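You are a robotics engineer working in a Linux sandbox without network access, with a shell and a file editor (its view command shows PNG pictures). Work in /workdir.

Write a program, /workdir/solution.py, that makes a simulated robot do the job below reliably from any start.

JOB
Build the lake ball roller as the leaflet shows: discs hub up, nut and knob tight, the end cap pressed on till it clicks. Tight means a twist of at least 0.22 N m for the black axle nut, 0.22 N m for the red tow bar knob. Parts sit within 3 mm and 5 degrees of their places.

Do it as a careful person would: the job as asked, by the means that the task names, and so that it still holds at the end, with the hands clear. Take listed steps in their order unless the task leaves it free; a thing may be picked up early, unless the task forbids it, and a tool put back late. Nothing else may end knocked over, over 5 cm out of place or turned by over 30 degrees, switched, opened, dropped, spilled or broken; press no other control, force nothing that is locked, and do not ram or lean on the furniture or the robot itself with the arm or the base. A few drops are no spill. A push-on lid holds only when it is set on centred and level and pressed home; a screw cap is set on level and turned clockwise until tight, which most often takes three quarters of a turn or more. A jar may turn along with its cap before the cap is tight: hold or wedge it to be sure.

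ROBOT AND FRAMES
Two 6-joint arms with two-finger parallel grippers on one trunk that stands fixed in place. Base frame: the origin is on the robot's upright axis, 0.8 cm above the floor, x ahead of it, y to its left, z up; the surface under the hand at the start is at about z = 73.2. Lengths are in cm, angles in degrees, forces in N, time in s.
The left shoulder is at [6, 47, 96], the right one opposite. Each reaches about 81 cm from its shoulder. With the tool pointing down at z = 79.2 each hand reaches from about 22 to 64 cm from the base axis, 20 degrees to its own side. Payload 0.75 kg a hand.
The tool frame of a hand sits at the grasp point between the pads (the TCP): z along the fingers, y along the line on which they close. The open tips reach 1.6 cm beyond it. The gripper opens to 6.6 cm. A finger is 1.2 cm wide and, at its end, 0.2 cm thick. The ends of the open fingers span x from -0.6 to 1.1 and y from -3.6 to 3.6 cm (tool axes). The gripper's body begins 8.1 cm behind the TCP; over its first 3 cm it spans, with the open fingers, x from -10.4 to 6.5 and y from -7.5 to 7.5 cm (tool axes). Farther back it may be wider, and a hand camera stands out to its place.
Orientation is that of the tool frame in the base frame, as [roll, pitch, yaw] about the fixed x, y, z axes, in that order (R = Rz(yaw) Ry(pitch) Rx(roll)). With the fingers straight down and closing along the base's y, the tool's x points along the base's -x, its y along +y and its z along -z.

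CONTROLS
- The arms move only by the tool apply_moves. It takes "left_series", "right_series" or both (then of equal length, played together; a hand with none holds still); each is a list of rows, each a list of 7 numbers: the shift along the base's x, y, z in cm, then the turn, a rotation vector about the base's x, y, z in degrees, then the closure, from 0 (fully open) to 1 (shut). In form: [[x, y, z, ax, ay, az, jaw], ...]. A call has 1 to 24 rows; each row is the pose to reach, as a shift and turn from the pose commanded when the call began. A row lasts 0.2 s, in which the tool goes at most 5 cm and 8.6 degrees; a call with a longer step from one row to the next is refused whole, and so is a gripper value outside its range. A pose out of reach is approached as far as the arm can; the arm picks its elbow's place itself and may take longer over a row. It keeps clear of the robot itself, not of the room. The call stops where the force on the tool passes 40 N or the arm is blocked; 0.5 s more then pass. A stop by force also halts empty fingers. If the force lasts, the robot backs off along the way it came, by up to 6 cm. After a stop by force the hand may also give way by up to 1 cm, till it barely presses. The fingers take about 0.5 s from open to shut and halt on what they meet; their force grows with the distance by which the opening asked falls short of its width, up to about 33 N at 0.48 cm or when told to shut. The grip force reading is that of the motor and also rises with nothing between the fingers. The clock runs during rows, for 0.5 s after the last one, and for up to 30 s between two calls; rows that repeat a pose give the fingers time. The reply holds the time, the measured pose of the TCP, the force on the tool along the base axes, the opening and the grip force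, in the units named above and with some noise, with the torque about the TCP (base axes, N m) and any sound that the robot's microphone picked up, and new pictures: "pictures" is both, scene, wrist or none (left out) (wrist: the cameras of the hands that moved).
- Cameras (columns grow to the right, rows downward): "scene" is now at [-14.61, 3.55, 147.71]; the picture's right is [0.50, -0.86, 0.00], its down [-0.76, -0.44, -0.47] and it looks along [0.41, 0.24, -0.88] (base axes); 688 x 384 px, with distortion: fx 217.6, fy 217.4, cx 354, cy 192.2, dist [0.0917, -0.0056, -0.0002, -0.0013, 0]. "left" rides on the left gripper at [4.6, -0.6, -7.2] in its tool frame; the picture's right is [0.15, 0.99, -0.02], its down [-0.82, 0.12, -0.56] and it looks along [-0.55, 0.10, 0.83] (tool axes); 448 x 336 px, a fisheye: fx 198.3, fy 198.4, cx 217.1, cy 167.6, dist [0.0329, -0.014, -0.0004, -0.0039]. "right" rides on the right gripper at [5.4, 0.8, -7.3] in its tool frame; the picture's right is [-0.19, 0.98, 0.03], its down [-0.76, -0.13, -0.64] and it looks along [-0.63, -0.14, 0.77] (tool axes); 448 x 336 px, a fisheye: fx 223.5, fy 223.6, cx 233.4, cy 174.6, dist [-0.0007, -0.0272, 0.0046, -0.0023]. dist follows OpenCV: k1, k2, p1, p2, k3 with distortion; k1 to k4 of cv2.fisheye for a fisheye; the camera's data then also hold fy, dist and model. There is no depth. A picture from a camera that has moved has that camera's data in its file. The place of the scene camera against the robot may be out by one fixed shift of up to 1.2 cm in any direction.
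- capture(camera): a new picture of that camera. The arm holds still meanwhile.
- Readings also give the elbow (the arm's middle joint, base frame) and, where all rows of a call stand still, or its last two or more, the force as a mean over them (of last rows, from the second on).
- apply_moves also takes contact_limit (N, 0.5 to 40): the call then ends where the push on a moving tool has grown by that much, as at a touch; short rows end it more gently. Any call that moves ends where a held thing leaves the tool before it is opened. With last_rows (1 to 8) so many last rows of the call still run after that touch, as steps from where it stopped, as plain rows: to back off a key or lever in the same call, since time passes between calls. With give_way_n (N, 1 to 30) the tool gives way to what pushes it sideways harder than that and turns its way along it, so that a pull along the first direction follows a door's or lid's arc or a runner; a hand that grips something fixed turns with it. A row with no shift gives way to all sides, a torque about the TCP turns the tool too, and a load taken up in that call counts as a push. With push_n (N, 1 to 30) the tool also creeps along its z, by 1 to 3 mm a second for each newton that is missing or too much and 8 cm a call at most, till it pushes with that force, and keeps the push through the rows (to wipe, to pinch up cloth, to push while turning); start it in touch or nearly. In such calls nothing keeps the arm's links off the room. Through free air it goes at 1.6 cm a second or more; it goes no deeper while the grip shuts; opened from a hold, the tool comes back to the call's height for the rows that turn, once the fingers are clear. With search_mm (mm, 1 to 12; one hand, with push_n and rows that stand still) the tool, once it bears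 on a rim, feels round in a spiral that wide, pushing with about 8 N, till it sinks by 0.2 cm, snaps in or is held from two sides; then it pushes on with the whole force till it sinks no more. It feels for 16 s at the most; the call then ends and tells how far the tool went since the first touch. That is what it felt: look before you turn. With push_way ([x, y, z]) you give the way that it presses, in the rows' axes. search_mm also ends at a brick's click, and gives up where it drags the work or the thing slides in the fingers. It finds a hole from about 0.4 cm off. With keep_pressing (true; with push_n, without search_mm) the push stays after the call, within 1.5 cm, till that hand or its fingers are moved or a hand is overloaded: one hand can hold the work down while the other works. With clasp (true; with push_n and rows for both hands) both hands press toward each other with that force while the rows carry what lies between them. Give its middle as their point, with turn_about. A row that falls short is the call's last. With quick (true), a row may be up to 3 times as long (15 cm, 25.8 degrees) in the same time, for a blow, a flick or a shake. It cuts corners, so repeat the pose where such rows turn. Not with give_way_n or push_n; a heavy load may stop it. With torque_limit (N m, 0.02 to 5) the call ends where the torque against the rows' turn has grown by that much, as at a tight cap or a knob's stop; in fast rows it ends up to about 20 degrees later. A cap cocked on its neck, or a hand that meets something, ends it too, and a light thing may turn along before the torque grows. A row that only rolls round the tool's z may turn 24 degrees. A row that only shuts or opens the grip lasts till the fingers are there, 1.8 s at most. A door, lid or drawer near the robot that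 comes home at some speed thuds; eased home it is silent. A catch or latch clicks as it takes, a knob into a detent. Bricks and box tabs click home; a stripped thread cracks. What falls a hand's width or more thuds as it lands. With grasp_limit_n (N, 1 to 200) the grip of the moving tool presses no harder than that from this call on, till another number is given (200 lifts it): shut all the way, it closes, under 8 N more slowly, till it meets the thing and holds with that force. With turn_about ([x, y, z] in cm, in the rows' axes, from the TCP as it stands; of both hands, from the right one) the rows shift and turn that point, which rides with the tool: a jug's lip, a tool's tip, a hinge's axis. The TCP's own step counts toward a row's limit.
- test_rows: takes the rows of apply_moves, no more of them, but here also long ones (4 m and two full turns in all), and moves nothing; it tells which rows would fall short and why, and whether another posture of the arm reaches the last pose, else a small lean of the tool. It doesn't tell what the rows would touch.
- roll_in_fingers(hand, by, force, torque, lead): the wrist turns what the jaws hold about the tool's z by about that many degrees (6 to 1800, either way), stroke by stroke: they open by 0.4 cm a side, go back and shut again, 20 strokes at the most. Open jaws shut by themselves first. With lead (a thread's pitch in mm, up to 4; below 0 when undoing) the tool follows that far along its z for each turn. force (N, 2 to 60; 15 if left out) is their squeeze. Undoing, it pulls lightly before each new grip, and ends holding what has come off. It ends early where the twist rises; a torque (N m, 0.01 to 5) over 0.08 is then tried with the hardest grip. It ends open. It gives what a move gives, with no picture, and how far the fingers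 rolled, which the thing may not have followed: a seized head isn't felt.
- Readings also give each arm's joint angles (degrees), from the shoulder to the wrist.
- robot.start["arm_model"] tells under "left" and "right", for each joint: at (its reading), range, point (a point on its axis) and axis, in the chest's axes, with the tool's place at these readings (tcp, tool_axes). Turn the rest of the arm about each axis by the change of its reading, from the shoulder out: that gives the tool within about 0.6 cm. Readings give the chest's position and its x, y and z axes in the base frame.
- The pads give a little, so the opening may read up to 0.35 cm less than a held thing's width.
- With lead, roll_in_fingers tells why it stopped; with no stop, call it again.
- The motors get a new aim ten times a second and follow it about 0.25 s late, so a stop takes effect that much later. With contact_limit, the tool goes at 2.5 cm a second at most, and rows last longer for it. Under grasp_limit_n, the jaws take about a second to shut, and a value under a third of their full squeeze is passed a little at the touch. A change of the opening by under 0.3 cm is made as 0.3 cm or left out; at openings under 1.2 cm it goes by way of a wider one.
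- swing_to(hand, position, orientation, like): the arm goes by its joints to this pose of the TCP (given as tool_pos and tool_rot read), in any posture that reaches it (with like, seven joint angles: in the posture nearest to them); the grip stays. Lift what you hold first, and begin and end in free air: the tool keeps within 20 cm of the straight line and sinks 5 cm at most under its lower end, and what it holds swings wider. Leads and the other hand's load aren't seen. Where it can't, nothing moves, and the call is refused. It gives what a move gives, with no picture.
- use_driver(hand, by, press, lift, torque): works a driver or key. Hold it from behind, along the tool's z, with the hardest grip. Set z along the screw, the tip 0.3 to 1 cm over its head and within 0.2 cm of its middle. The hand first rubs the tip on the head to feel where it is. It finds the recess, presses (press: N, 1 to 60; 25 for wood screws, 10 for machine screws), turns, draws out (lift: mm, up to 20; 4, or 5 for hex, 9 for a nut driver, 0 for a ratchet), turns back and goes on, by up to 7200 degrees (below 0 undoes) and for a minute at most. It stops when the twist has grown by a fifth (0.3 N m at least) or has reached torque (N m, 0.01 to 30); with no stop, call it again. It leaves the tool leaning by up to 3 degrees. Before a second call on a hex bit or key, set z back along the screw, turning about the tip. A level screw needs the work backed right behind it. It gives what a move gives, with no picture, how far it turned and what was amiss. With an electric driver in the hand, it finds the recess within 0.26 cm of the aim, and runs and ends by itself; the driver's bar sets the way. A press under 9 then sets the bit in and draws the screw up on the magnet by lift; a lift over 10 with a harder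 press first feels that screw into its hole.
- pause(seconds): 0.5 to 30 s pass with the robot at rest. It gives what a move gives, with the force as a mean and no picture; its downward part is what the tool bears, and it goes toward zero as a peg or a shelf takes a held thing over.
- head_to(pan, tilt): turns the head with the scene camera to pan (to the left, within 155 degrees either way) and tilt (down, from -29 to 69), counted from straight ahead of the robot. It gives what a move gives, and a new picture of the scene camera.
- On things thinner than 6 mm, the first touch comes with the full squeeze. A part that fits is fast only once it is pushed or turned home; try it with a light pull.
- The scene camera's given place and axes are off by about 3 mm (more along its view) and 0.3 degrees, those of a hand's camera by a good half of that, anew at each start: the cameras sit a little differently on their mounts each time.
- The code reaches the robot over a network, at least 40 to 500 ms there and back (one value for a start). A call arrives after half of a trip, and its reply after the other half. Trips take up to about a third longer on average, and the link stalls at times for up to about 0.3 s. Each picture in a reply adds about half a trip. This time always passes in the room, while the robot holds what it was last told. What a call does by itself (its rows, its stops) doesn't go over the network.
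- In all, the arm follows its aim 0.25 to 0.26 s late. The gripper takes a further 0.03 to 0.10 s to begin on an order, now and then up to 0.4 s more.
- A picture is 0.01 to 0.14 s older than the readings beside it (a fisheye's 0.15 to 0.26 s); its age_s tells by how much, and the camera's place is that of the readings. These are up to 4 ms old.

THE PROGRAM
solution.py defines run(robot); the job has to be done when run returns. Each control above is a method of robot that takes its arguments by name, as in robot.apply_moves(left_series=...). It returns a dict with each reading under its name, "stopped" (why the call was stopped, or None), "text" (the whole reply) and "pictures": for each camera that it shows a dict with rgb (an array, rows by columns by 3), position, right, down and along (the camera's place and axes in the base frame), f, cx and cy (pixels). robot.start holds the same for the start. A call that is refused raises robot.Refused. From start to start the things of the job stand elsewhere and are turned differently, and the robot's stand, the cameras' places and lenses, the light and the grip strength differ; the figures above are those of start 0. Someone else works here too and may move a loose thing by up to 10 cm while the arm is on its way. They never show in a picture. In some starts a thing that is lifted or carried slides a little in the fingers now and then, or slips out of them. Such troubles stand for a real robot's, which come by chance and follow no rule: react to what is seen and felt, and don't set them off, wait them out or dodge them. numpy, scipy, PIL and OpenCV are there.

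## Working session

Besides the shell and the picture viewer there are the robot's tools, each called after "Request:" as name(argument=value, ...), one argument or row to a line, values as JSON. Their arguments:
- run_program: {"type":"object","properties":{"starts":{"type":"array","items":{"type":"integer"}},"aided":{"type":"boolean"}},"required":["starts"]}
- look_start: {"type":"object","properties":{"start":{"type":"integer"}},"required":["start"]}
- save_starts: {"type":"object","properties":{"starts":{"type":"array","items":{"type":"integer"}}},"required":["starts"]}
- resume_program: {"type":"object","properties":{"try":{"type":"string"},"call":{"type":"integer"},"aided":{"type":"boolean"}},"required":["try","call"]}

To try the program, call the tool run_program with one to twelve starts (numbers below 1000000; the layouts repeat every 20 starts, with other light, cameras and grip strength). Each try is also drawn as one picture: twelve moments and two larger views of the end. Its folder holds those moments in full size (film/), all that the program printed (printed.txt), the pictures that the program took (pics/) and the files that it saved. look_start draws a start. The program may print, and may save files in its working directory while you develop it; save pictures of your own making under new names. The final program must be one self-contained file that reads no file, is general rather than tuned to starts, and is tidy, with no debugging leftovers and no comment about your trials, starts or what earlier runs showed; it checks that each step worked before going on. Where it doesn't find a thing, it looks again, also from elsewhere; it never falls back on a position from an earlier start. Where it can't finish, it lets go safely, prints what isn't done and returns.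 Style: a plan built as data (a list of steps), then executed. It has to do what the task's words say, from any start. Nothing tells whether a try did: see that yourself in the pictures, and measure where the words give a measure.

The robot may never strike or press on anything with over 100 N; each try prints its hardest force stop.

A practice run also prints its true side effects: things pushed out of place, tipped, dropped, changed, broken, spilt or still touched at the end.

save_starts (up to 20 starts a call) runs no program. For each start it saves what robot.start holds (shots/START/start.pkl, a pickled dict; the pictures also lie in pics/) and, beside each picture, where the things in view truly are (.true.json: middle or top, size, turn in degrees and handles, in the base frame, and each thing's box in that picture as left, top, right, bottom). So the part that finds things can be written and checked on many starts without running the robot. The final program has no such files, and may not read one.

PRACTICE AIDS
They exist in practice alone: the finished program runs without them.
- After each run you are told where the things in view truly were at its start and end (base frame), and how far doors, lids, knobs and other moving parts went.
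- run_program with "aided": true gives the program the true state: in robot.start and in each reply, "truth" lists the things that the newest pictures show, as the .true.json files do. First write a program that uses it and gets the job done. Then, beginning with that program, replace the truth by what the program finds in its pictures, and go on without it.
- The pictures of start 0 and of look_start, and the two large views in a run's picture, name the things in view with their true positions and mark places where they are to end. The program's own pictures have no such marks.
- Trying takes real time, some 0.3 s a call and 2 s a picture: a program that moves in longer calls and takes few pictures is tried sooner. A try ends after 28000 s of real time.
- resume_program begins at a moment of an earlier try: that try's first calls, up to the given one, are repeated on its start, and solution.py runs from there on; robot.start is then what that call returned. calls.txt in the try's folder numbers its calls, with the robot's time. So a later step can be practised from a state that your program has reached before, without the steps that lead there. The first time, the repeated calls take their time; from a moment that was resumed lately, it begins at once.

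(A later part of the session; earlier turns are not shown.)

```bash
cd /workdir && cat src/e_hand.py src/g_plan.py logwrap.py build.sh nt.sh
```

```text
# ---------------------------------------------------------------------------------------------
# Moving a hand
# ---------------------------------------------------------------------------------------------

class Trouble(Exception):
    """A step did not work."""


class Hand:
    """Drives one arm. Its joints trail their command by friction, which is learnt and made up for."""

    OPEN = 6.6
    TRAIL = np.array([0.16, 0.8, 0.5, 0.18, 0.25, 0.22])
    DROOP = np.array([0.0, 0.3, 0.4, 0.0, 0.0, 0.0])
    DROOP_PER_NM = np.array([0.0, 0.1, 0.0, 0.0, 0.0, 0.0])

    def __init__(self, robot, name):
        self.robot, self.name = robot, name
        self.arm = Arm(name, np.add(robot.start['chest position'], robot.start['arm_model'][name]['point'][1]))
        self.aim, self.jaw, self.load, self.heard = None, 0.0, None, ''
        self.way_out = None     # pose to go straight back to from a tight place
        self.read(robot.start)
        self.way = np.ones(6)
        self.learnt = {1: np.zeros(6), -1: np.zeros(6)}
        self.regain()

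    def read(self, reply):
        self.reply = reply
        self.heard += str(reply.get('heard') or '')
        axes = Rotation.from_euler('xyz', reply[self.name + '_tool_rot'], degrees=True).as_matrix()
        self.q = self.arm.read_joints(pose_of(reply[self.name + '_tool_pos'], axes))
        self.width = reply[self.name + '_width']

    @property
    def pose(self):
        return self.arm.true_pose(self.q)

    @property
    def azimuth(self):
        return heading(self.pose[:, 1]) + 90

    @property
    def twist(self):
        """Torque against a clockwise turn about the vertical: the mean of two ways to read it."""
        moment, along = np.array(self.reply[self.name + '_moment']), self.pose[:3, 2]
        return (moment[2] + moment @ along / along[2]) / 2

    @property
    def clicked(self):
        return 'click' in self.heard or 'snap' in self.heard

    @property
    def lag(self):
        return wrap(self.q - self.arm.read_joints(self.aim))

    def usual_lag(self, q, way):
        learnt = np.where(way > 0, self.learnt[1], self.learnt[-1])
        return self.DROOP + self.DROOP_PER_NM * self.arm.levers(q)[1] - way * self.TRAIL + learnt

    def send(self, aims, picture=False, **options):
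        """Plays commanded poses, one a row. Returns why it stopped early, or None."""
        poses = [self.aim]
        for aim in aims:
            last = poses[-1]
            shift, turn = aim[:3, 3] - last[:3, 3], rot_vector(aim[:3, :3] @ last[:3, :3].T)
            parts = 1 + int(max(np.linalg.norm(shift) / 4.9, np.linalg.norm(turn) / 8.4))
            poses += [pose_of(last[:3, 3] + shift * t, rot(turn * t) @ last[:3, :3]) for t in np.arange(1, parts + 1) / parts]
        poses = poses[1:]
        while poses:
            count = 1
            while count < min(24, len(poses)) and np.linalg.norm(rot_vector(poses[count][:3, :3] @ self.aim[:3, :3].T)) < 150:
                count += 1
            batch, poses = poses[:count], poses[count:]
            rows = [[*(p[:3, 3] - self.aim[:3, 3]), *rot_vector(p[:3, :3] @ self.aim[:3, :3].T), self.jaw] for p in batch]
            extra = {'pictures': 'wrist'} if picture and not poses else {}
            self.read(self.robot.apply_moves(**{self.name + '_series': np.array(rows).tolist()}, **options, **extra))
            self.aim = batch[-1]
            stopped = self.reply['stopped'] or next((line for line in self.reply if 'out of reach' in line), None)
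            if stopped:
                note('STOP', stopped)
                if 'now the measured' in stopped:
                    self.aim = self.arm.read_pose(self.q)
                else:
                    self.regain()
            if self.load and self.width < self.load.kind.span - 0.9:
                kind, self.load = self.load.kind, None
                raise Trouble(f'the {kind.name} slipped out of the fingers')
            if stopped:
                return stopped
        return None

    def regain(self):
        """Commands the pose that the tool has, after a call that left the command unknown."""
        q = self.q
        self.aim = self.arm.read_pose(q)
        turn = Rotation.from_matrix(self.aim[:3, :3]).as_euler('xyz', degrees=True)
        self.read(self.robot.swing_to(hand=self.name, position=self.aim[:3, 3].tolist(), orientation=turn.tolist(),
                                      like=np.insert(q, 2, 0).tolist()))

    def follow(self, postures, keep=False, learn=True, hold=1, **options):
        """Goes through joint readings, one a row. With keep, joints that go on as before keep their present lag."""
        way, mark, last = self.way.copy(), self.q.copy(), self.q
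        kept, actual = np.full(6, keep), self.lag - self.usual_lag(self.q, self.way)
        run, aims = np.zeros(6), []
        for q in postures:
            turned = (q - mark) * way < -0.12
            way[turned] *= -1
            mark = np.where(turned | ((q - mark) * way > 0), q, mark)
            run = np.where(turned, 0, run) + (q - last) * way
            kept &= ~turned
            aims.append(self.arm.read_pose(q - self.usual_lag(q, way) - kept * actual))
            last = q
        stopped = self.send(aims + aims[-1:] * hold, **options)
        self.way = way
        if learn and not stopped:
            surprise = np.clip(self.lag - self.usual_lag(self.q, way), -0.8, 0.8) * (run > 1.0)
            for sign, learnt in self.learnt.items():
                learnt += 0.4 * surprise * (way == sign)
        return stopped

    def travel(self, goal, space, **options):
        """Goes to a posture by a way that keeps clear, slower where there is little room."""
        corners = space.route(self.q, goal)
        if corners is None:
            raise Trouble(f'the {self.name} arm finds no clear way')
        postures = []
        for a, b in zip(corners, corners[1:]):
            length = effort(a, b) + 1e-6
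            marks = paces(length, lambda s: np.clip(1.6 * space.clearance(a + (b - a) * s / length), 1.0, 4.5), b is corners[-1])
            postures += [a + (b - a) * s / length for s in marks]
        stopped = self.follow(postures, **options)
        if stopped:
            raise Trouble(f'the {self.name} arm was stopped on its way: {stopped}')

    def posture(self, pose):
        q = self.arm.joints(pose, -8)
        if q is None:
            raise Trouble(f'the {self.name} arm cannot reach')
        return q

    def line(self, start, end, pace):
        """Joint readings along the straight way between two true poses."""
        shift, turn = end[:3, 3] - start[:3, 3], rot_vector(end[:3, :3] @ start[:3, :3].T)
        length = max(np.linalg.norm(shift), 0.3 * np.linalg.norm(turn), 1e-6)
        return [self.posture(pose_of(start[:3, 3] + shift * share, rot(turn * share) @ start[:3, :3]))
                for share in paces(length, lambda s: pace, True) / length]

    def slide(self, end, pace=2.0, start=None, **options):
        return self.follow(self.line(self.pose if start is None else start, end, pace), keep=True, **options)

    def sink(self, end, pace, **options):
        """Goes down to a pose along the vertical through it, and stops at a hard touch."""
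        start = shifted(end, (self.pose[2, 3] - end[2, 3]) * UP)
        return self.slide(end, pace, start, learn=False, contact_limit=20, **options)

    def miss(self, pose, point):
        return carry(self.pose, point) - carry(pose, point)

    def settle(self, pose, point, tolerance, tries=4):
        """Brings a point of the tool to its place by a run-up from above, repeated until it is near enough."""
        goal, higher = self.posture(pose), self.posture(shifted(pose, 0.5 * UP))
        way = np.where(abs(goal - higher) > 0.03, np.sign(goal - higher), self.way)
        run_up = np.clip((goal - higher) * 3, -3, 3) + way * [0.45, 0.3, 0.3, 0.7, 0.7, 0.7]
        back = self.arm.read_pose(goal - run_up - self.usual_lag(goal, -way))
        lag, offset = self.usual_lag(goal, way), np.zeros(3)
        forth = [self.arm.read_pose(goal - run_up * share - lag) for share in (0.7, 0.45, 0.25, 0.12, 0.04, 0, 0)]
        for attempt in range(tries):
            stopped = self.send([shifted(aim, offset) for aim in [back, back] + forth])
            if stopped:
                raise Trouble(f'the {self.name} arm was stopped: {stopped}')
            self.way = way.copy()
            miss = self.miss(pose, point)
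            note('settle', attempt, miss, self.q - goal)
            if np.hypot(*miss[:2]) < tolerance and abs(miss[2]) < 0.1 + tolerance:
                break
            offset -= miss * (0.9 if attempt == 0 else 0.6)

    def grip(self, width, hold=3, **options):
        self.jaw = float(np.clip(1 - width / self.OPEN, 0, 1))
        return self.send([self.aim] * hold, **options)

    def release(self, width):
        self.load = None
        self.grip(width)

    def withdraw(self, **options):
        way_out, self.way_out = self.way_out, None
        if way_out is not None:
            self.slide(way_out, **options)

    def view(self):
        """The picture of the last reply, or a new one."""
        if self.name not in (self.reply.get('pictures') or {}):
            self.send([self.aim], picture=True)
        return View(self.reply['pictures'][self.name], self.arm, self.q)


def paces(length, limit, gentle_end):
    """Marks along a way, with steps no longer than limit(mark), easing in and out."""
    marks, at = [], 0.0
    while at < length:
        at += min(limit(at), 0.8 + 1.2 * at, (0.08 if gentle_end else 1.5) + 0.5 * (length - at))
        marks.append(min(at, length))
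    return np.array(marks)


# ---------------------------------------------------------------------------------------------
# The leaflet's steps
# ---------------------------------------------------------------------------------------------

@dataclass(frozen=True)
class Step:
    action: Callable
    kind: Kind = None
    rod: str = None

    def __str__(self):
        name = self.action.__name__.replace('_', ' ')
        return f'{name} {self.kind.name} ({self.rod})' if self.kind else name


AXLE_STACK = (BUSH, ORANGE, SPACER, GREEN, SPACER, GREEN, SPACER, GREEN, SPACER, ORANGE, BUSH)
TOW_BAR_STACK = (SLEEVE, BOBBIN, SLEEVE)
PLAN = [
    Step(Job.survey),
    Step(Job.make_room),
    *[Step(Job.thread, kind, 'axle') for kind in AXLE_STACK],
    *[Step(Job.thread, kind, 'tow bar') for kind in TOW_BAR_STACK],
    Step(Job.bridge, BAR, 'axle'),
    Step(Job.screw_on, KNOB, 'tow bar'),
    Step(Job.screw_on, NUT, 'axle'),
    Step(Job.press_on, CAP, 'axle'),
    Step(Job.stand_clear),
]


def run(robot):
    Job(robot).carry_out(PLAN)

# ---- DEV ONLY ----
import pickle as _pk, traceback as _tb
LOG = []
class _Spy:
    def __init__(s, robot):
        s._r = robot; s.start = robot.start; s.Refused = robot.Refused; s.tag = ''
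        LOG.append(dict(name='start', k={}, r=robot.start, tag=''))
    def __getattr__(s, name):
        f = getattr(s._r, name)
        def g(**k):
            r = f(**k); LOG.append(dict(name=name, k=k, r=r, tag=s.tag)); return r
        return g
NOTES = []
def note(*a):
    NOTES.append((len(LOG) - 1, ' '.join(np.array2string(x, precision=2, suppress_small=True) if isinstance(x, np.ndarray) else ('%.2f' % x if isinstance(x, float) else str(x)) for x in a)))
_run = run
def run(robot):
    try: _run(_Spy(robot))
    except Exception: note(_tb.format_exc()); print(_tb.format_exc()[-700:])
    finally:
        [_pk.dump(LOG[i:i + 120], open('log%02d.pkl' % (i // 120), 'wb')) for i in range(0, len(LOG), 120)]; open('notes.txt', 'w').write('\n'.join('%d %s' % n for n in NOTES) + '\n')
def _flat(job):
    M = job.map; ix = {t: i for i, t in enumerate(M.things)}
    views = [dict({k: v for k, v in w.__dict__.items() if k not in ('rgb','image','colours','wood','dark','tone','last','arm','sightings')}, arm=w.arm and w.arm.name, sightings=[[ix[t], *r] for t, *r in w.sightings]) for w in M.views]
    return dict(views=views, things=[dict(t.__dict__, kind=t.kind.name) for t in M.things], map={k: v for k, v in M.__dict__.items() if k not in ('arms','views','things')},
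        hands={h.name: dict({k: v for k, v in h.__dict__.items() if k not in ('robot','arm','reply')}, error=h.arm.error, load=h.load and dict(h.load.__dict__, kind=h.load.kind.name)) for h in (job.left, job.right)},
        rods={n: dict(r.__dict__, stack=[(k.name, l) for k, l in r.stack]) for n, r in job.rods.items()},
        job={k: v for k, v in job.__dict__.items() if k not in ('robot','left','right','map','rods')})
def checkpoint(job, tag):
    job.robot.tag = tag; note('=====', tag); _pk.dump(_flat(job), open('state_%03d.pkl' % (len(LOG) - 1), 'wb'))
def restore(robot, d):
    K = {k.name: k for k in KINDS}; g = Hand.regain; Hand.regain = lambda s: None; job = Job(robot); Hand.regain = g; M = job.map
    for h in (job.left, job.right):
        x = dict(d['hands'][h.name]); h.arm.error = x.pop('error'); h.__dict__.update(x); h.load = x.get('load') and Load(**dict(x['load'], kind=K[x['load']['kind']]))
    M.__dict__.update(d['map']); M.things = [Thing(**dict(t, kind=K[t['kind']])) for t in d['things']]; job.__dict__.update(d['job'])
    for x in d['views']:
        w = View.__new__(View); w.__dict__.update(x, arm=x['arm'] and getattr(job, x['arm']).arm, sightings=[[M.things[i], *r] for i, *r in x['sightings']]); M.views.append(w)
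    for n, r in d['rods'].items(): r.pop('level', 0); job.rods[n].__dict__.update(r, stack=[(K[k], l) for k, l in r['stack']])
    return job
def tr(hand, name):
    t = [t for t in hand.reply.get('truth', []) if name in t['name']]
    return t and (t[0]['centre'], t[0]['yaw'], t[0]['tilt'], {k: v for k, v in t[0].items() if k not in ('name', 'centre', 'yaw', 'tilt', 'size', 'foot_top_z')} or '')
def extra(hand): return [l for l in hand.reply['text'].split('\n') if not l.startswith(('left_', 'right_', 'chest', 'head', 'time', 'left joints'))]
def ft(hand): return np.r_[hand.reply['left_force'], hand.reply['left_moment']]
cat /workdir/src/[a-g]_*.py /workdir/logwrap.py > /workdir/solution.py
# nt.sh RUN_DIR [grep pattern]: compact notes
grep -v '^ ' /workdir/runs/$1/notes.txt | sed '/settle/s/\] \[.*//' | grep -v 'settle [12]' | grep -E "${2:-.}" | tr -s ' ' | cut -c1-${3:-130}
```

```bash
cd /workdir && cat src/f_bench.py
```

```text
# ---------------------------------------------------------------------------------------------
# The bench: looking round, picking up and putting down
# ---------------------------------------------------------------------------------------------

SHOULDER = 22.5                 # height at which the rods narrow to their threaded tips
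BAR_TOP = SHOULDER + BAR.height
CAP_DEPTH = 0.85                # how far the tip goes into the cap
THREAD, PITCH = 0.75, 0.125     # way of a nut from the start of its thread to its seat, and in one turn
LEAN = 35                       # at this lean the hand's camera looks down along a held part
DETOUR = 130                    # cost of a grasp that only serves to put the part elsewhere
LEANS = {35: 0, 40: 25, 28: 35, 43.5: 50, 20: 80, 10: 140, 0: 145, -15: 155, -30: 165, -40: 175, -50: 190}
PARKED = {'left': pose_of([18, 62, 112], leaning(220, 0)), 'right': pose_of([20, -52, 112], leaning(180, 0))}
OUTLOOKS = {                    # x, y, azimuth and lean of the survey's pictures
    'right': [(42, -26, 180, 0), (36, -8, 100, 25), (42, -30, 0, 30), (38, -18, -50, 20)],
    'left': [(42, 58, 180, 0), (42, 14, 180, 0), (34, 2, -100, 20), (42, 28, -55, 30), (44, 50, -30, 30),
             (40, 64, 60, 30), (42, 36, 30, 30), (38, 14, 0, 25)],
}
ROBOT = [post((-10, 0), 0, 83.8, 0, 56.4, 140), post((-10, 0), 0, 92, 0, 48, 130)]


@dataclass(eq=False)
class Rod:
    name: str
    along: float                # its place on the frame
    top: float
    stack: list = field(default_factory=list)       # its parts, each with the height of its foot
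    offset: np.ndarray = field(default_factory=lambda: np.zeros(3))
    sighted: bool = False
    flats: float = 0.0          # azimuth at which the fingers take its nut
    pad: np.ndarray = None      # point of the tool that is then on its axis
    turns: float = 0.0

    @property
    def level(self):
        """Height of the stack's top."""
        return self.stack[-1][1] + self.stack[-1][0].height if self.stack else 0.8


@dataclass
class Load:
    """A part in the fingers."""
    kind: Kind
    pose: np.ndarray            # in the tool's frame
    width: float                # of the fingers on it

    @classmethod
    def usual(cls, kind):
        return cls(kind, np.linalg.inv(grasp_pose(kind, np.zeros(3), 0, LEAN)), kind.span)

    @classmethod
    def between_pads(cls, kind, pose, width):
        """The pads set a part's axis square to the line on which they close."""
        return cls(kind, turned(pose, np.cross(pose[:3, 2], pose[:3, 2] * [1, 0, 1]) / DEG, carry(pose, kind.height * UP)), width)

    @property
    def foot(self):
        return self.pose[:3, 3]

    @property
    def lean(self):
        """The tool's lean at which the part is upright."""
        return np.arctan2(self.pose[0, 2], -self.pose[2, 2]) / DEG

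    @property
    def points(self):
        body = self.kind.body
        outline = lattice((-7.6, 7.6), (-2, 2), (0, 0.8)) if self.kind is BAR else body[::1 + len(body) // 40]
        return carry(self.pose, outline)

    def tool_at(self, foot, azimuth):
        axes = leaning(azimuth, self.lean)
        return pose_of(foot - axes @ self.foot, axes)


@dataclass
class Grasp:
    cost: float = np.inf
    hand: Hand = None
    thing: Thing = None
    azimuth: float = 0.0
    lean: float = 0.0
    room: float = 0.0

    def __lt__(self, other):
        return self.cost < other.cost

    @property
    def skew(self):
        """Angle between the fingers and the flat sides of the part."""
        period = self.thing.kind.period
        return wrap(self.azimuth - self.thing.yaw, period) if period else 0.0

    @property
    def final(self):
        """Whether the part can be fitted as it is then held."""
        return self.hand.name == 'left' and self.lean >= 20 and abs(self.skew) < 1


def grasp_pose(kind, foot, azimuth, lean):
    """Tool pose at which the part's axis runs through the lowest corner of the pads."""
    axes, side = leaning(azimuth, lean), np.sign(lean)
    forward = side * np.interp(abs(lean), [0, 25], [-0.55, 0.15])
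    return pose_of(foot + kind.grip * UP + forward * rot_z(azimuth)[:, 0] - axes @ [0.45 - 0.55 * side, 0, 1.6], axes)


def opening(kind, room=1.0):
    return min(Hand.OPEN, kind.span + 1.2 + min(room, 1.0) + (kind is BAR))


def strain(q):
    """A cost for postures near the joints' ends, a stretched elbow or a straight wrist."""
    return float(np.sum(np.maximum(0, [20, 12, 28, 20, 24, 15] - np.minimum(q - Arm.LOW, Arm.HIGH - q)) * [1, 1, 2, 1, 2, 1]))


def cramp(room):
    """A cost for having little room."""
    return 60 / min(room, 3) ** 2 if room > 0.15 else np.inf


def blocks(kind, place, foot, yaw):
    if kind is BAR:
        return [post(place, 0, foot + kind.height, yaw, 15.2, 4)]
    if kind in (ORANGE, GREEN):
        return [post(place, kind.radius, foot + 0.4), post(place, kind.span / 2, foot + kind.height)]
    return [post(place, kind.radius, foot + kind.height)]


class Bench:
    def __init__(self, robot):
        self.robot = robot
        self.left, self.right = Hand(robot, 'left'), Hand(robot, 'right')
        self.map = Map([self.left.arm, self.right.arm])
        self.rods = {'axle': Rod('axle', 2.88, 26.6), 'tow bar': Rod('tow bar', 2.88 - ROD_SPAN, 24.8)}
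        self.frame, self.walls, self.stands, self.ground = None, [], [], None

    def on_rod(self, rod, height):
        return carry(self.frame, [rod.along, 0, 0]) * (1 - UP) + (self.map.table + height) * UP + rod.offset

    def seat(self, rod, kind, height):
        """Pose of a part on a rod; the side bar goes on both."""
        axle, tow = (self.on_rod(each, height) for each in self.rods.values())
        if kind is BAR:
            return pose_of((axle + tow) / 2, rot_z(heading(axle - tow)))
        return pose_of(self.on_rod(rod, height), rot_z(rod.flats))

    def wanted(self, kind):
        """How many parts of a kind are neither fitted nor in a hand."""
        used = [part for rod in self.rods.values() for part, _ in rod.stack]
        used += [hand.load.kind for hand in (self.left, self.right) if hand.load]
        return max(kind.count - used.count(kind), 0)

    def loose(self, *kinds):
        return [thing for kind in kinds or PARTS for thing in self.map.present(kind)[:self.wanted(kind)]]

    def work_posts(self, skip=None):
        """The frame and what is on it. Of the rod to be skipped, only the wide and the low parts."""
        table, yaw = self.map.table, heading(self.frame[:, 0])
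        posts = [post(self.frame[:, 3], 0, table + 1.6, yaw, 27, 3)]
        for rod in self.rods.values():
            if rod is not skip:
                posts.append(post(self.on_rod(rod, 0), 0.5, table + rod.top))
            for kind, level in rod.stack:
                if rod is not skip or level < rod.level - 3 or kind.radius > 5:
                    posts += blocks(kind, self.seat(rod, kind, 0)[:, 3], table + level, yaw)
        return posts

    def roller_posts(self):
        """The room that the finished roller takes."""
        axle, tow = (self.on_rod(rod, 0) for rod in self.rods.values())
        table = self.map.table
        return [post(axle, ORANGE.radius, table + 20), post((axle + tow) / 2, 0, table + 25, heading(axle - tow), 15.2, 4)]

    def posts(self, skip=None):
        if self.frame is None:
            return ROBOT + [post((60, 20), 0, self.map.table + 28, 0, 44, 110)]
        posts, loose = ROBOT + self.walls + self.work_posts(skip), self.loose()
        for thing in self.map.things:
            if thing.there and thing is not skip and (thing in loose or thing.credit > 0.8 and thing.kind is not CLAMP):
                posts += blocks(thing.kind, thing.place, self.map.table + thing.rest, thing.yaw)
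        return posts

    def go(self, hand, pose, **options):
        goal, load = hand.posture(pose), hand.load
        width, points = (load.width, load.points) if load else (hand.OPEN, ())
        hand.travel(goal, Space(hand.arm, self.posts() + self.stands, self.map.table, width, points), **options)

    def park(self, hand):
        if np.linalg.norm(hand.pose[:3, 3] - PARKED[hand.name][:3, 3]) > 4:
            self.go(hand, PARKED[hand.name])

    def take_in(self, view):
        self.map.add(view, [] if self.frame is None else self.work_posts()[1:])
        return view

    def look(self, hand, pose):
        self.go(hand, pose, hold=2, picture=True)
        return self.take_in(hand.view())

    def view(self, hand):
        view = hand.view()
        view.sort_colours(self.map.table)
        return view

    def look_round(self, enough=lambda: False):
        """Pictures from the head and from both hands, all over the table or until there are enough."""
        for hand in (self.left, self.right):
            hand.jaw = 0
            self.park(hand)
        scene = self.take_in(View(self.robot.head_to(pan=18, tilt=52)['pictures']['scene']))
        for hand in (self.right, self.left):
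            for x, y, azimuth, lean in OUTLOOKS[hand.name]:
                if not enough():
                    self.look(hand, pose_of([x, y, 110], leaning(azimuth, lean)))
            self.park(self.right)
        return scene

    def survey(self):
        """Finds the frame, the parts and what else is in the way. The table reaches at least as far as the parts."""
        scene = self.look_round()
        if self.map.frame() is None:
            raise Trouble('the frame is not found')
        self.frame = self.map.frame()
        self.walls, self.stands = self.find_walls(scene), self.guess_stands()
        sure = [thing for thing in self.loose(*KINDS) if thing.credit > 1]
        feet = [ring(1.5 if t.kind is BAR else t.kind.radius, 0)[:, :2] + t.place for t in sure]
        self.ground = cv2.convexHull(np.vstack(feet).astype('f4'))

    def find_walls(self, scene):
        """The leaflet and the walls: wide, light areas that hide the table's wood behind the frame and the parts."""
        xs, ys = np.arange(self.frame[0, 3] + 9, 110), self.frame[1, 3] + np.arange(-16, 104)
        spots = np.stack(np.meshgrid(xs, ys, [self.map.table]), -1)[:, :, 0]
        hidden = scene.sample(~scene.wood & ~scene.colours['black'][-1], scene.project(spots)) > 0.5
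        for thing in self.loose():
            hidden &= np.linalg.norm(spots[..., :2] - thing.place, axis=2) > thing.kind.radius + 1
        hidden = cv2.morphologyEx(hidden.astype('u1'), cv2.MORPH_CLOSE, np.ones((3, 3)))
        hidden = cv2.morphologyEx(hidden, cv2.MORPH_OPEN, np.ones((15, 15)))
        return [post((xs[band.any(0).argmax()] + 20, y + 3.5), 0, self.map.table + 29, 0, 40, 8)
                for y, band in zip(ys[::8], np.split(hidden, len(ys) // 8)) if band.any()]

    def guess_stands(self):
        """Where the wooden stands under the side bar and the sleeves may be."""
        sleeves, table = [t.place for t in self.loose(SLEEVE)], self.map.table
        posts = [post(t.place, 2, table + BAR.rest, t.yaw, 7, 6) for t in self.loose(BAR)]
        if sleeves:
            posts.append(post(np.mean(sleeves, 0), 2, table + 3.2, heading(self.frame[:, 0]), 9, 4))
        return posts

    def grasps(self, hand, thing, posts, leans=LEANS):
        """Ways for a hand to take a thing, the best first."""
        kind, foot = thing.kind, self.map.pose(thing)[:3, 3]
        space = Space(hand.arm, posts, self.map.table, opening(kind, 0.3))
        stands = [[*p[:-1], 1e3] for p in self.stands if not thing.rest]
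        options = [Grasp()]
        for lean in leans:
            least = LEANS.get(lean, 0) if hand is self.left else DETOUR + 0.4 * LEANS.get(lean, 0)
            for azimuth in thing.yaw + np.arange(0, 360, 6) if least + 20 < min(options).cost else ():
                grasp, tool = Grasp(least, hand, thing, azimuth, lean), grasp_pose(kind, foot, azimuth, lean)
                low = hand.arm.joints(tool) if abs(grasp.skew) < 25 else None
                high = None if low is None else hand.arm.joints(shifted(tool, 6 * UP))
                if high is None:
                    continue
                if abs(grasp.skew) > 1:
                    grasp.cost = max(least, DETOUR) + 20 + 2 * abs(grasp.skew)
                if stands:
                    grasp.cost += 25 * max(0, 1 - distances(carry(tool, space.points[:24]), stands).min())
                grasp.cost += max(strain(low), strain(high)) + 0.2 * effort(high, hand.q)
                grasp.cost += 150 * sum(abs(wrap(azimuth - tried)) < 25 for tried in thing.missed)
                if grasp.cost < min(options).cost + 30:
                    grasp.room = min(space.clearance(q, True) for q in (low, (low + high) / 2, high))
                    grasp.cost += cramp(grasp.room)
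                    options.append(grasp)
        return sorted(options)

    def best_grasp(self, thing, posts):
        best = self.grasps(self.left, thing, posts)[0]
        return best if best.cost < DETOUR else min(best, self.grasps(self.right, thing, posts)[0])

    def pick(self, grasp):
        """Takes a thing from the table, if it is still to be had there."""
        hand, thing, kind = grasp.hand, grasp.thing, grasp.thing.kind
        skew, width = grasp.skew, opening(kind, grasp.room)
        note('pick', hand.name, kind.name, thing.place, np.array([grasp.cost, grasp.azimuth, grasp.lean, grasp.room, skew]))
        hand.jaw = 1 - width / hand.OPEN
        planned = self.map.pose(thing)
        view = self.look(hand, shifted(grasp_pose(kind, planned[:3, 3], grasp.azimuth, grasp.lean), 6 * UP))
        seen = view.inspect(kind, self.map.pose(thing), 1.3) if thing.there else None
        if seen is None:
            thing.there = False
            return
        twist = wrap(heading(seen[:, 0]) + skew - grasp.azimuth, kind.period) if kind.period else 0
        if abs(twist) > 10 or gap(seen[:, 3], planned[:, 3]) > 0.8:
            self.map.move(thing, seen)
            return
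        foot = np.r_[seen[:2, 3], self.map.table + thing.rest]
        tool = grasp_pose(kind, foot, grasp.azimuth + twist, grasp.lean)
        hand.way_out = shifted(tool, 6 * UP)
        thing.missed.append(grasp.azimuth)
        hand.slide(tool)
        miss = hand.miss(tool, FINGER_TIP)
        note('down', miss)
        if np.linalg.norm(miss) < 0.8:
            if np.hypot(*miss[:2]) > 0.25 or abs(miss[2]) > 0.2:
                hand.settle(tool, FINGER_TIP, 0.15, 3)
            hand.grip(0, picture=grasp.lean >= 0)
            note('grip', hand.width)
        taken = pose_of(foot, seen[:3, :3])
        if grasp.lean >= 0:
            taken = self.view(hand).inspect(kind, taken, 0.9)
        if taken is None or not -0.6 < hand.width - kind.span < 0.3 + 0.05 * abs(skew):
            hand.grip(width)
            hand.withdraw(hold=2, picture=True)
            thing.there = self.take_in(hand.view()).inspect(kind, seen, 0.9) is not None
            return
        thing.there = False
        hand.load = Load.between_pads(kind, np.linalg.inv(hand.pose) @ taken, hand.width)
        hand.withdraw()

    def regard(self, hand):
        """Measures anew how the part sits in the fingers."""
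        view, load = self.view(hand), hand.load
        face = load.kind.face
        pose = view.seek_face(face, hand.pose @ load.pose, 0.6, rises=(0, -0.5))
        pose, support = view.fit_face(face, pose, 0.5, 3 * bool(load.kind.period))
        pose = np.linalg.inv(hand.pose) @ pose
        note('regard', (np.linalg.inv(load.pose) @ pose)[:3, 3], support, hand.width - load.width)
        if load.kind is SLEEVE:
            ahead = np.cross([0, 1, 0], load.pose[:3, 2])
            shift, lever = (pose - load.pose)[:3, 3] @ ahead, SLEEVE.height - SLEEVE.grip - 0.6
            pose = turned(pose, [0, np.arctan(shift / lever) / DEG * (abs(shift) > 0.06), 0], carry(pose, SLEEVE.height * UP))
        if support > 0.45:
            load.pose = pose
        return view

    def free_spot(self, hand):
        """How to set the load down on a clear place from which the left hand can always take it."""
        load, options = hand.load, [Grasp()]
        posts, later = self.posts(), self.posts() + self.roller_posts()
        spots = np.array([[x, y, self.map.table] for x in np.arange(24, 66, 1.5) for y in np.arange(-22, 80, 1.5)
                          if cv2.pointPolygonTest(self.ground, (x, y), True) > min(load.kind.radius, 2.5) + 0.5])
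        room = distances(spots, [[*p[:-1], 1e3] for p in later + self.stands]) - load.kind.radius
        reach = np.array([np.hypot(*(spots - each.arm.shoulder)[:, :2].T) for each in (self.left, hand)])
        shelter = np.minimum(distances(spots, self.roller_posts() + ROBOT), 12)
        rank = np.maximum(reach.max(0), 58) - np.minimum(reach.min(0), 30) - 3 * np.minimum(room, 5) - shelter
        rank[room < 1.2] = np.inf
        while len(options) < 25 and np.isfinite(rank.min()) and min(options).cost > 60 + DETOUR * (hand is self.right):
            spot = spots[rank.argmin()]
            rank[np.linalg.norm(spots - spot, axis=1) < 2.5] = np.inf
            grasp = self.grasps(hand, Thing(load.kind, spot[:2], heading(spot - self.left.arm.shoulder) + 30, 0), posts, [load.lean])[0]
            if grasp.cost < np.inf:
                grasp.thing.yaw = heading((load.tool_at(spot, grasp.azimuth) @ load.pose)[:, 0])
                again = self.grasps(self.left, grasp.thing, later, list(LEANS)[:4])[0]
                grasp.cost += again.cost if again.cost < np.inf and again.final else np.inf
            options.append(grasp)
        if min(options).cost == np.inf:
            raise Trouble(f'there is no room for the {load.kind.name}')
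        return min(options)

    def put_down(self, hand):
        load, grasp = hand.load, self.free_spot(hand)
        spot = self.map.pose(grasp.thing)[:3, 3]
        self.go(hand, load.tool_at(spot + 5 * UP, grasp.azimuth), picture=load.lean > 0)
        if load.lean > 0:
            self.regard(hand)
        hand.way_out = load.tool_at(spot + 6 * UP, grasp.azimuth)
        hand.slide(load.tool_at(spot - 0.1 * UP, grasp.azimuth), 1.5, learn=False)
        placed = hand.pose @ load.pose
        note('put', spot, placed[:3, 3], np.array([grasp.cost, grasp.azimuth, grasp.room]))
        hand.release(opening(load.kind, grasp.room))
        self.map.move(grasp.thing, placed)
        hand.withdraw()

    def choose(self, things):
        """The best grasp of one of these things or, where there is none, of the neighbour that may be in the way."""
        best = min(self.best_grasp(thing, self.posts(thing)) for thing in things)
        if best.cost > 600:
            fixed = ROBOT + self.walls + self.work_posts()
            free = min(self.best_grasp(thing, fixed) for thing in things)
            if free.cost > best.cost - 200 or free.cost == np.inf:
                return best
            tool = grasp_pose(free.thing.kind, self.map.pose(free.thing)[:3, 3], free.azimuth, free.lean)
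            points = carry(tool, hand_points(opening(free.thing.kind)))
            neighbour = min((t for t in self.loose() if t is not free.thing), default=free.thing,
                            key=lambda t: distances(points, blocks(t.kind, t.place, self.map.table + t.rest, t.yaw)).min())
            return min(best, self.best_grasp(neighbour, self.posts(neighbour)))
        return best

    def shift(self, grasp):
        """Moves a thing to a better place."""
        if grasp.hand is self.right:
            self.park(self.left)
        self.pick(grasp)
        if grasp.hand.load:
            self.put_down(grasp.hand)
        self.park(self.right)

    def make_room(self):
        """Moves parts away from where the growing roller would bar the way to them."""
        fixed = ROBOT + self.walls + self.work_posts()

        def hemmed(thing):
            later = self.best_grasp(thing, fixed + self.roller_posts()).cost
            return later > DETOUR and later > self.best_grasp(thing, fixed).cost + 60

        known = {}
        for _ in range(12):
            known.update({thing: hemmed(thing) for thing in self.loose() if thing not in known})
            things = [thing for thing in self.loose() if known[thing]]
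            grasp = self.choose(things) if things else Grasp()
            if grasp.cost == np.inf:
                return
            self.shift(grasp)

    def fetch(self, kind):
        """Gets a part of this kind into the left hand."""
        for _ in range(8):
            if not self.loose(kind):
                self.look_round(lambda: self.loose(kind))
            if not self.loose(kind):
                raise Trouble(f'no {kind.name} is found')
            grasp = self.choose(self.loose(kind))
            if grasp.cost == np.inf:
                raise Trouble(f'the {kind.name} is out of reach')
            if grasp.final and grasp.thing.kind is kind:
                self.pick(grasp)
            else:
                self.shift(grasp)
            if self.left.load:
                return self.left.load
        raise Trouble(f'the {kind.name} cannot be picked up')
```

```bash
cd /workdir && cat src/f_job.py; cat dev.py lv.py mkres.py t_plan.py
```

```text
# ---------------------------------------------------------------------------------------------
# Fitting the parts
# ---------------------------------------------------------------------------------------------

SEARCH = np.vstack([np.zeros((2, 3)), ring(1.2, 0, 6)[[0, 2, 4, 1, 3, 5]], ring(2.3, 0, 9)])


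class Job(Bench):
    TRIES = 4

    def __init__(self, robot):
        super().__init__(robot)
        self.placed = False     # whether the part of the present step has been let go on its rod
        self.done = 0

    def approach(self, load, rod, depths):
        """The azimuth at which the load goes down a rod with the most ease, and down to which of these heights."""
        hand, options = self.left, []
        space = Space(hand.arm, self.posts(rod), self.map.table, opening(load.kind))
        seat = self.seat(rod, load.kind, 0)
        for azimuth in heading(seat[:, 0]) + np.arange(0, 360, 180 if load.kind is BAR else 10):
            cost = 0.2 * abs(wrap(azimuth - heading(seat[:3, 3] - hand.arm.shoulder) - 30))
            worst = 0
            for height in (rod.top + 5, rod.top + 1, *depths):
                q = hand.arm.joints(load.tool_at(seat[:3, 3] + height * UP, azimuth), 3)
                if q is None:
                    break
                worst = max(worst, strain(q) + cramp(max(space.clearance(q), 0.2)))
                if height < rod.top:
                    options.append((cost + worst + 12 * height, azimuth, height))
        if not options:
            raise Trouble(f'the {rod.name} is out of reach')
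        note('approach', np.array(min(options)) - [12 * depths[-1], 0, 0])
        return min(options)[1:]

    def sight_tip(self, view, rod, reach):
        """Corrects the place of a rod by a picture of its tip, or of the nut on it."""
        guess, face = pose_of(self.on_rod(rod, rod.top)), (ring(0.3, 0),)
        pose, support = view.fit_face(face, view.seek_face(face, guess, reach), 0.02)
        note('tip', rod.name, pose[:3, 3] - guess[:3, 3], support)
        if rod.stack and rod.stack[-1][0] in (NUT, KNOB):
            pose, support = view.inspect(rod.stack[-1][0], self.seat(rod, *rod.stack[-1]), reach), 1
        if pose is not None and support > 0.65:
            rod.offset = rod.offset + (pose[:3, 3] - guess[:3, 3]) * (1 - UP)
            rod.sighted = True

    def bring(self, kind, rod, depths):
        """Fetches a part and holds it just over a rod's tip. Returns the azimuth and the height to go down to."""
        hand, rods = self.left, self.rods.values() if kind is BAR else [rod]

        def over(rise):
            return self.seat(rod, kind, rod.top + rise)[:3, 3]

        if not rod.sighted or rod.level > SHOULDER - 1:
            usual, hand.jaw = Load.usual(kind), 0
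            self.go(hand, usual.tool_at(over(2.2 - kind.grip), self.approach(usual, rod, depths)[0]), hold=2, picture=True)
            view = self.view(hand)
            for each in rods:
                self.sight_tip(view, each, 0.5)
        load = self.fetch(kind)
        azimuth, lowest = self.approach(load, rod, depths)
        self.go(hand, load.tool_at(over(2.5), azimuth), picture=True)
        self.regard(hand)
        if kind is BAR:
            held = load.tool_at(over(0), azimuth) @ load.pose
            azimuth += wrap(heading(self.seat(rod, kind, 0)[:, 0]) - heading(held[:, 0]), 180)
        hand.slide(load.tool_at(over(0.5), azimuth), 0.8)
        hand.way_out = load.tool_at(over(2.5), azimuth)
        return azimuth, lowest

    def holding_at(self, rod, height, azimuth, aside=0):
        load = self.left.load
        return load.tool_at(self.seat(rod, load.kind, height)[:3, 3] + aside, azimuth)

    def work_past(self, rod, azimuth, ledge, play):
        """Brings the load past a ledge on which it may catch, feeling round for the way."""
        hand, load = self.left, self.left.load
        for attempt, aside in enumerate(SEARCH * play):
            above, below = (self.holding_at(rod, ledge + rise, azimuth, aside) for rise in (0.35, -0.6))
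            if attempt or np.hypot(*hand.miss(above, load.foot)[:2]) > 0.5 * play:
                hand.settle(above, load.foot, 0.45 * play)
            hand.sink(below, 0.4)
            miss = hand.miss(below, load.foot)
            note('past', ledge, attempt, miss, np.array(hand.reply['left_force']))
            if miss[2] < 0.32:
                return
            hand.slide(above, 0.5, learn=False, picture=True)
            self.regard(hand)
        raise Trouble(f'the {load.kind.name} does not go on')

    def let_go(self, rod, level):
        """Leaves the load on the rod and takes the hand up and off."""
        hand, kind = self.left, self.left.load.kind
        hand.way_out = shifted(hand.way_out, -(0.5 + kind.grip) * UP)
        hand.release(opening(kind))
        rod.stack.append((kind, level))
        self.placed = True
        hand.withdraw(hold=2, picture=True)
        if kind not in (BAR, CAP):
            self.sight_tip(self.view(hand), rod, 0.4)

    def check(self, rod):
        """Looks from the side whether the topmost part sits where it belongs; if it lies on the table, it is fitted anew."""
        hand, (kind, level) = self.left, rod.stack[-1]
        seat, tip = self.seat(rod, kind, level), self.on_rod(rod, 31.5)
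        for azimuth in heading(tip - hand.arm.shoulder) + np.array([30, 75, -30]):
            poses = [pose_of(tip - 9.5 * rot_z(azimuth)[:, 0], leaning(azimuth, lean)) for lean in (25, 35, 10)]
            for pose in [pose for pose in poses if hand.arm.joints(pose) is not None][:1]:
                hand.jaw = 0
                self.go(hand, pose, hold=2, picture=True)
                view = self.view(hand)
                if view.shows(kind, seat) if level < SHOULDER else view.inspect(kind, seat, 0.6) is not None:
                    return
        self.look_round()
        if sum(thing.credit > 1.5 for thing in self.map.present(kind)) > self.wanted(kind):
            rod.stack.pop()
            self.placed = False
        raise Trouble(f'the {kind.name} is not seen in its place')

    def thread(self, kind, rod):
        """Guides a part over a rod's tip and shoulder, as far down as the hand can go, and lets it slide home."""
        hand = self.left
        if not self.placed:
            depths = np.maximum(rod.top - kind.grip - np.array([4.5, 5.5, 6.5, 7.5]), rod.level)
            azimuth, lowest = self.bring(kind, rod, np.minimum(depths, max(SHOULDER - 1.5, rod.level)))
            self.work_past(rod, azimuth, rod.top, 0.3)
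            hand.sink(self.holding_at(rod, SHOULDER + 0.5, azimuth), 0.6, picture=True)
            view = self.regard(hand)
            if SHOULDER + 0.5 + kind.height < rod.top:
                self.sight_tip(view, rod, 0.3)
            self.work_past(rod, azimuth, SHOULDER, 0.14)
            hand.sink(self.holding_at(rod, lowest, azimuth), 1.0)
            self.let_go(rod, rod.level)
        self.check(rod)

    def bridge(self, kind, rod):
        """Lays the side bar over both rods."""
        if not self.placed:
            azimuth, _ = self.bring(kind, rod, [SHOULDER])
            for each in self.rods.values():
                self.work_past(rod, azimuth, each.top, 0.13)
            self.left.sink(self.holding_at(rod, SHOULDER - 0.1, azimuth), 0.6)
            self.let_go(rod, SHOULDER)
        self.check(rod)

    def screw_on(self, kind, rod):
        """Sets a nut or knob level on its thread and turns it tight."""
        hand, start = self.left, BAR_TOP + THREAD
        if not self.placed:
            azimuth, _ = self.bring(kind, rod, [start])
            self.work_past(rod, azimuth, rod.top, 0.1)
            seat = self.holding_at(rod, start - 0.3, azimuth)
            hand.sink(seat, 0.4)
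            note('on thread', hand.miss(seat, hand.load.foot), ft(hand))
            rod.flats, rod.pad, rod.turns = hand.azimuth, np.array([0.3, hand.load.foot[1], 1.0]), 0.0
            self.let_go(rod, start)
        self.check(rod)
        self.tighten(rod)
        self.check(rod)

    def stroke(self, rod, pose_at):
        """The easiest way to turn a nut, as the lean and the azimuths from which and to which the hand turns."""
        arm, options = self.left.arm, []
        space = Space(arm, self.posts(rod), self.map.table, 4.8)
        for lean in (-8, -15, -22, -29, -36, -43):
            costs = []
            for azimuth in rod.flats + np.arange(0, 360, 20):
                postures = [arm.joints(shifted(pose_at(azimuth, lean), rise * UP)) for rise in (0, 4)]
                if any(q is None for q in postures) or abs(postures[0][5]) > 150:
                    costs.append(np.inf)
                else:
                    q = postures[0]
                    costs.append(strain(q) + 2 * max(0, 72 - q[2]) + 10 / np.clip(space.clearance(q), 0.01, 1))
            options += [(np.roll(costs, -first)[:1 + sweep // 20].max() - lean + 6000 / sweep, lean, 20 * first + sweep, 20 * first)
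                        for first in range(0, 18, 3) for sweep in (60, 120, 180)]
        cost, lean, start, end = min(options)
        note('stroke', np.array(min(options)))
        if np.isinf(cost):
            raise Trouble(f'the hand cannot turn at the {rod.name}')
        return lean, rod.flats + start, rod.flats + end

    def tighten(self, rod):
        """Turns a nut or knob down, stroke by stroke, until it has resisted well beyond the twist asked for."""
        hand, kind, firm = self.left, rod.stack[-1][0], 0

        def pose_at(azimuth, lean):
            return pose_of(self.on_rod(rod, rod.stack[-1][1] + 1.5), leaning(azimuth, lean)) @ pose_of(-rod.pad)

        def turn(a, b, step, **options):
            azimuths = np.linspace(a, b, 2 + int(abs(a - b) / step))[1:]
            return hand.follow([hand.posture(pose_at(azimuth, lean)) for azimuth in azimuths], **options)

        lean, start, end = self.stroke(rod, pose_at)
        hand.jaw = 1 - 4.8 / hand.OPEN
        self.go(hand, shifted(pose_at(start, lean), 4 * UP))
        hand.way_out = hand.pose
        hand.slide(pose_at(start, lean), 1.0)
        while firm < 4:
            hand.grip(0)
            if abs(hand.width - kind.span) > 0.6 or rod.turns > 3 * THREAD / PITCH:
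                raise Trouble(f'the {kind.name} does not get tight')
            azimuth, wary = start, firm > 0
            while firm < 4 and azimuth > end + 2:
                target = max(azimuth - 5, end) if wary else end
                stopped = turn(azimuth, target, 6, learn=False, hold=2, **({} if wary else {'torque_limit': 0.3}))
                azimuth = target + wrap(hand.azimuth - target) if stopped and not wary else target
                if not stopped:
                    firm = (firm + 1 + (hand.twist > 0.55)) * (hand.twist > 0.3)
                wary = bool(stopped) or firm > 0
                note('turn', rod.turns, hand.width, azimuth - start, hand.twist, firm, ft(hand), hand.miss(pose_at(azimuth, lean), rod.pad))
            rod.turns += (start - azimuth) / 360
            rod.stack[-1] = kind, BAR_TOP + max(THREAD - PITCH * rod.turns, 0) * (firm < 4)
            rod.flats, hand.way_out = hand.azimuth, shifted(pose_at(azimuth, lean), 4 * UP)
            hand.grip(4.8)
            if firm < 4:
                turn(azimuth, start, 8)
                hand.way_out = shifted(pose_at(start, lean), 4 * UP)
        hand.withdraw()

    def press_on(self, kind, rod):
        """Presses a cap onto a rod's tip until it is heard to take."""
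        hand = self.left
        if not self.placed:
            azimuth, _ = self.bring(kind, rod, [rod.top - CAP_DEPTH])
            hand.heard = ''
            self.work_past(rod, azimuth, rod.top, 0.1)
            for depth in np.arange(1.0, 2.7, 0.2):
                pose = self.holding_at(rod, rod.top - depth, azimuth)
                stopped = hand.slide(pose, 0.4, shifted(pose, 0.2 * UP), learn=False)
                note('press', depth, hand.miss(pose, hand.load.foot), ft(hand), hand.heard)
                if stopped or hand.clicked:
                    break
            if not hand.clicked:
                raise Trouble(f'the {kind.name} does not click')
            self.let_go(rod, rod.top - CAP_DEPTH)
        self.check(rod)

    def free_hands(self):
        """Takes both hands out of where they are and puts down what they hold."""
        for hand in (self.left, self.right):
            if hand.jaw == 1 and not hand.load:
                hand.grip(hand.width + 1.8)
            hand.withdraw()
            if hand.load:
                self.put_down(hand)
        self.park(self.right)

    def stand_clear(self):
        self.park(self.left)

    def attempt(self, step):
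        """Tries a step several times. Returns what stood in its way at last, or None."""
        arguments = (step.kind, self.rods[step.rod]) if step.kind else ()
        self.placed, obstacle = False, None
        for _ in range(self.TRIES):
            try:
                if obstacle:
                    self.free_hands()
                step.action(self, *arguments)
                return None
            except (Trouble, self.robot.Refused) as trouble:
                obstacle = str(trouble)
                note('TROUBLE', obstacle)
                print(f'{step}: {obstacle}')
                for rod in self.rods.values():
                    rod.sighted = False
        return obstacle

    def carry_out(self, plan):
        for index, step in enumerate(plan):
            if index < self.done: continue  # DEV
            self.done = index; checkpoint(self, str(step))  # DEV
            obstacle = self.attempt(step)
            if obstacle:
                self.attempt(Step(Job.free_hands))
                self.attempt(Step(Job.stand_clear))
                print(f'Stopped because {obstacle}. Not done:', '; '.join(map(str, plan[index:-1][:2])))
                return
        checkpoint(self, 'end')  # DEV
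        print('The roller is built.')

import glob,pickle,sys,time,re,json
for f in sorted(glob.glob('/workdir/src/[a-g]_*.py')): exec(compile(open(f).read(),f,'exec'))
from lv import getlog,pics,reading,sheet
np.set_printoptions(precision=2,suppress=True,linewidth=220)
def mkarms(): return {'left':Arm('left',[6,47,96]),'right':Arm('right',[6,-47,96])}
def rpose(r,h): return pose_of(r[h+'_tool_pos'],Rotation.from_euler('xyz',r[h+'_tool_rot'],degrees=True).as_matrix())
def mkview(L,i,c,arms):
    p=L[i]['r']['pictures'][c]
    if c=='scene': return View(p)
    return View(p,arms[c],arms[c].read_joints(rpose(reading(L,i),c)))
def truth(run,s,which='start'):
    T={}
    for c in ('scene','left','right'):
        for t in json.load(open(f'/workdir/shots/{s%20}/pics/000_{c}.true.json'))['things']: T[tuple(t['centre'])]=t
    return list(T.values())
def draw(v,items,s=2,box=None):
    im=cv2.resize(v.rgb,None,fx=s,fy=s,interpolation=cv2.INTER_CUBIC)
    for pts,col in items:
        for u in v.project(pts): cv2.circle(im,tuple(np.int32((u+.5)*s-.5)),0 if s<3 else 1,col,-1)
    return im
def survey(run,s):
    L=getlog(run,s); arms=mkarms(); M=Map(list(arms.values()))
    for i,c,p in pics(L):
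        if i==0 or L[i]['tag']=='shape': continue
        v=mkview(L,i,c,arms); v.shown=M.add(v); v.i=i
    return M,arms,L
def note(*a): print(*[np.round(x,2) if isinstance(x,(np.ndarray,float)) else x for x in a])
_src=open('/workdir/logwrap.py').read(); exec(_src[_src.index('def restore'):])
class Fake:
    def __init__(s,start): s.start=start
def fakejob(run,s,call):
    L=getlog(run,s); d=pickle.load(open(f'/workdir/runs/{run:03d}_start{s}/state_{call:03d}.pkl','rb'))
    return restore(Fake(L[0]['r']),d),L
import pickle,glob,cv2,numpy as np,sys
def getlog(run,st="*"):
    d=glob.glob(f'/workdir/runs/{int(run):03d}_start{st}')[0]
    return [e for f in sorted(glob.glob(d+'/log*.pkl')) for e in pickle.load(open(f,'rb'))]
def pics(L): return [(i,c,p) for i,e in enumerate(L) for c,p in (e['r'].get('pictures') or {}).items()]
def sheet(ims,name,cols=3,s=1.4,labels=None):
    H=max(i.shape[0] for i in ims);W=max(i.shape[1] for i in ims);o=[]
    for k,i in enumerate(ims):
        z=np.zeros((H,W,3),np.uint8); z[:i.shape[0],:i.shape[1]]=i
        z=cv2.resize(z,None,fx=s,fy=s,interpolation=cv2.INTER_CUBIC)
        if labels is not None: cv2.putText(z,str(labels[k]),(4,16),0,0.55,(255,0,255),2)
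        o.append(z)
    while len(o)%cols: o.append(o[0]*0)
    cv2.imwrite(f'/workdir/view/{name}.png',np.vstack([np.hstack(o[i:i+cols]) for i in range(0,len(o),cols)])[:,:,::-1])
def reading(L,i):
    while 'left_tool_pos' not in L[i]['r']: i-=1
    return L[i]['r']
# usage: mkres.py RUN START CALL [done] [extra.py]  -> solution.py that resumes from that checkpoint
import sys,base64,glob,zlib
run,st,call=map(int,sys.argv[1:4]); done=sys.argv[4] if len(sys.argv)>4 else '-'
src=''.join(open(f).read() for f in sorted(glob.glob('/workdir/src/[a-g]_*.py')))
b=base64.b64encode(zlib.compress(open(f'/workdir/runs/{run:03d}_start{st}/state_{call:03d}.pkl','rb').read())).decode()
src+=f'''
def after(job): job.carry_out(PLAN)
{open(sys.argv[5]).read() if len(sys.argv)>5 else ''}
def run(robot):
    import base64, zlib
    job = restore(robot, _pk.loads(zlib.decompress(base64.b64decode('{b}'))))
    {'pass' if done=='-' else 'job.done = '+done}
    after(job)
'''
open('/workdir/solution.py','w').write(src+open('/workdir/logwrap.py').read())
# offline dry run of the pick/put planning on a surveyed state
from dev import *
run=int(sys.argv[1])
def note(*a): pass
for s in map(int,sys.argv[2:]):
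    call=int(sorted(glob.glob(f'runs/{run:03d}_start{s}/state_*'))[1][-7:-4])
    job,L=fakejob(run,s,call); t0=time.time(); out=[]
    i=[i for i,c,p in pics(L) if c=='scene'][1]; scene=mkview(L,i,'scene',None); job.map.place_view(scene); scene.sort_colours(job.map.table)
    job.look_round=lambda *a: scene; job.park=lambda h: None; job.survey()
    def pick(g):
        t=g.thing; t.there=False; tool=grasp_pose(t.kind,job.map.pose(t)[:3,3],g.azimuth,g.lean)
        g.hand.load=Load(t.kind,np.linalg.inv(tool)@job.map.pose(t),t.kind.span)
        if not g.final or g.cost>100 or st.action is Job.make_room: out.append(f'{g.hand.name[0].upper()} {t.kind.name.split()[-1]}({t.place[0]:.0f},{t.place[1]:.0f}) c{g.cost:.0f} l{g.lean} r{g.room:.1f}'+(f' sk{g.skew:.0f}' if abs(g.skew)>1 else ''))
    def put(h):
        g=job.free_spot(h); job.map.move(g.thing,job.map.pose(g.thing)); h.load=None; out[-1]+=f' ->({g.thing.place[0]:.0f},{g.thing.place[1]:.0f}) c{g.cost:.0f}'
    job.pick,job.put_down=pick,put
    for st in PLAN[1:-1]:
        try:
            if st.action is Job.make_room: job.make_room(); out.append('|||'); continue
            job.fetch(st.kind); r=job.rods[st.rod]
        except Trouble as e: out.append('!!!! '+str(e)); r=job.rods[st.rod or 'axle']; job.right.load=None
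        if st.kind: r.stack.append((st.kind,r.level)); job.left.load=None
    print('==',s,f'{time.time()-t0:.0f}s','; '.join(out),flush=True)
```

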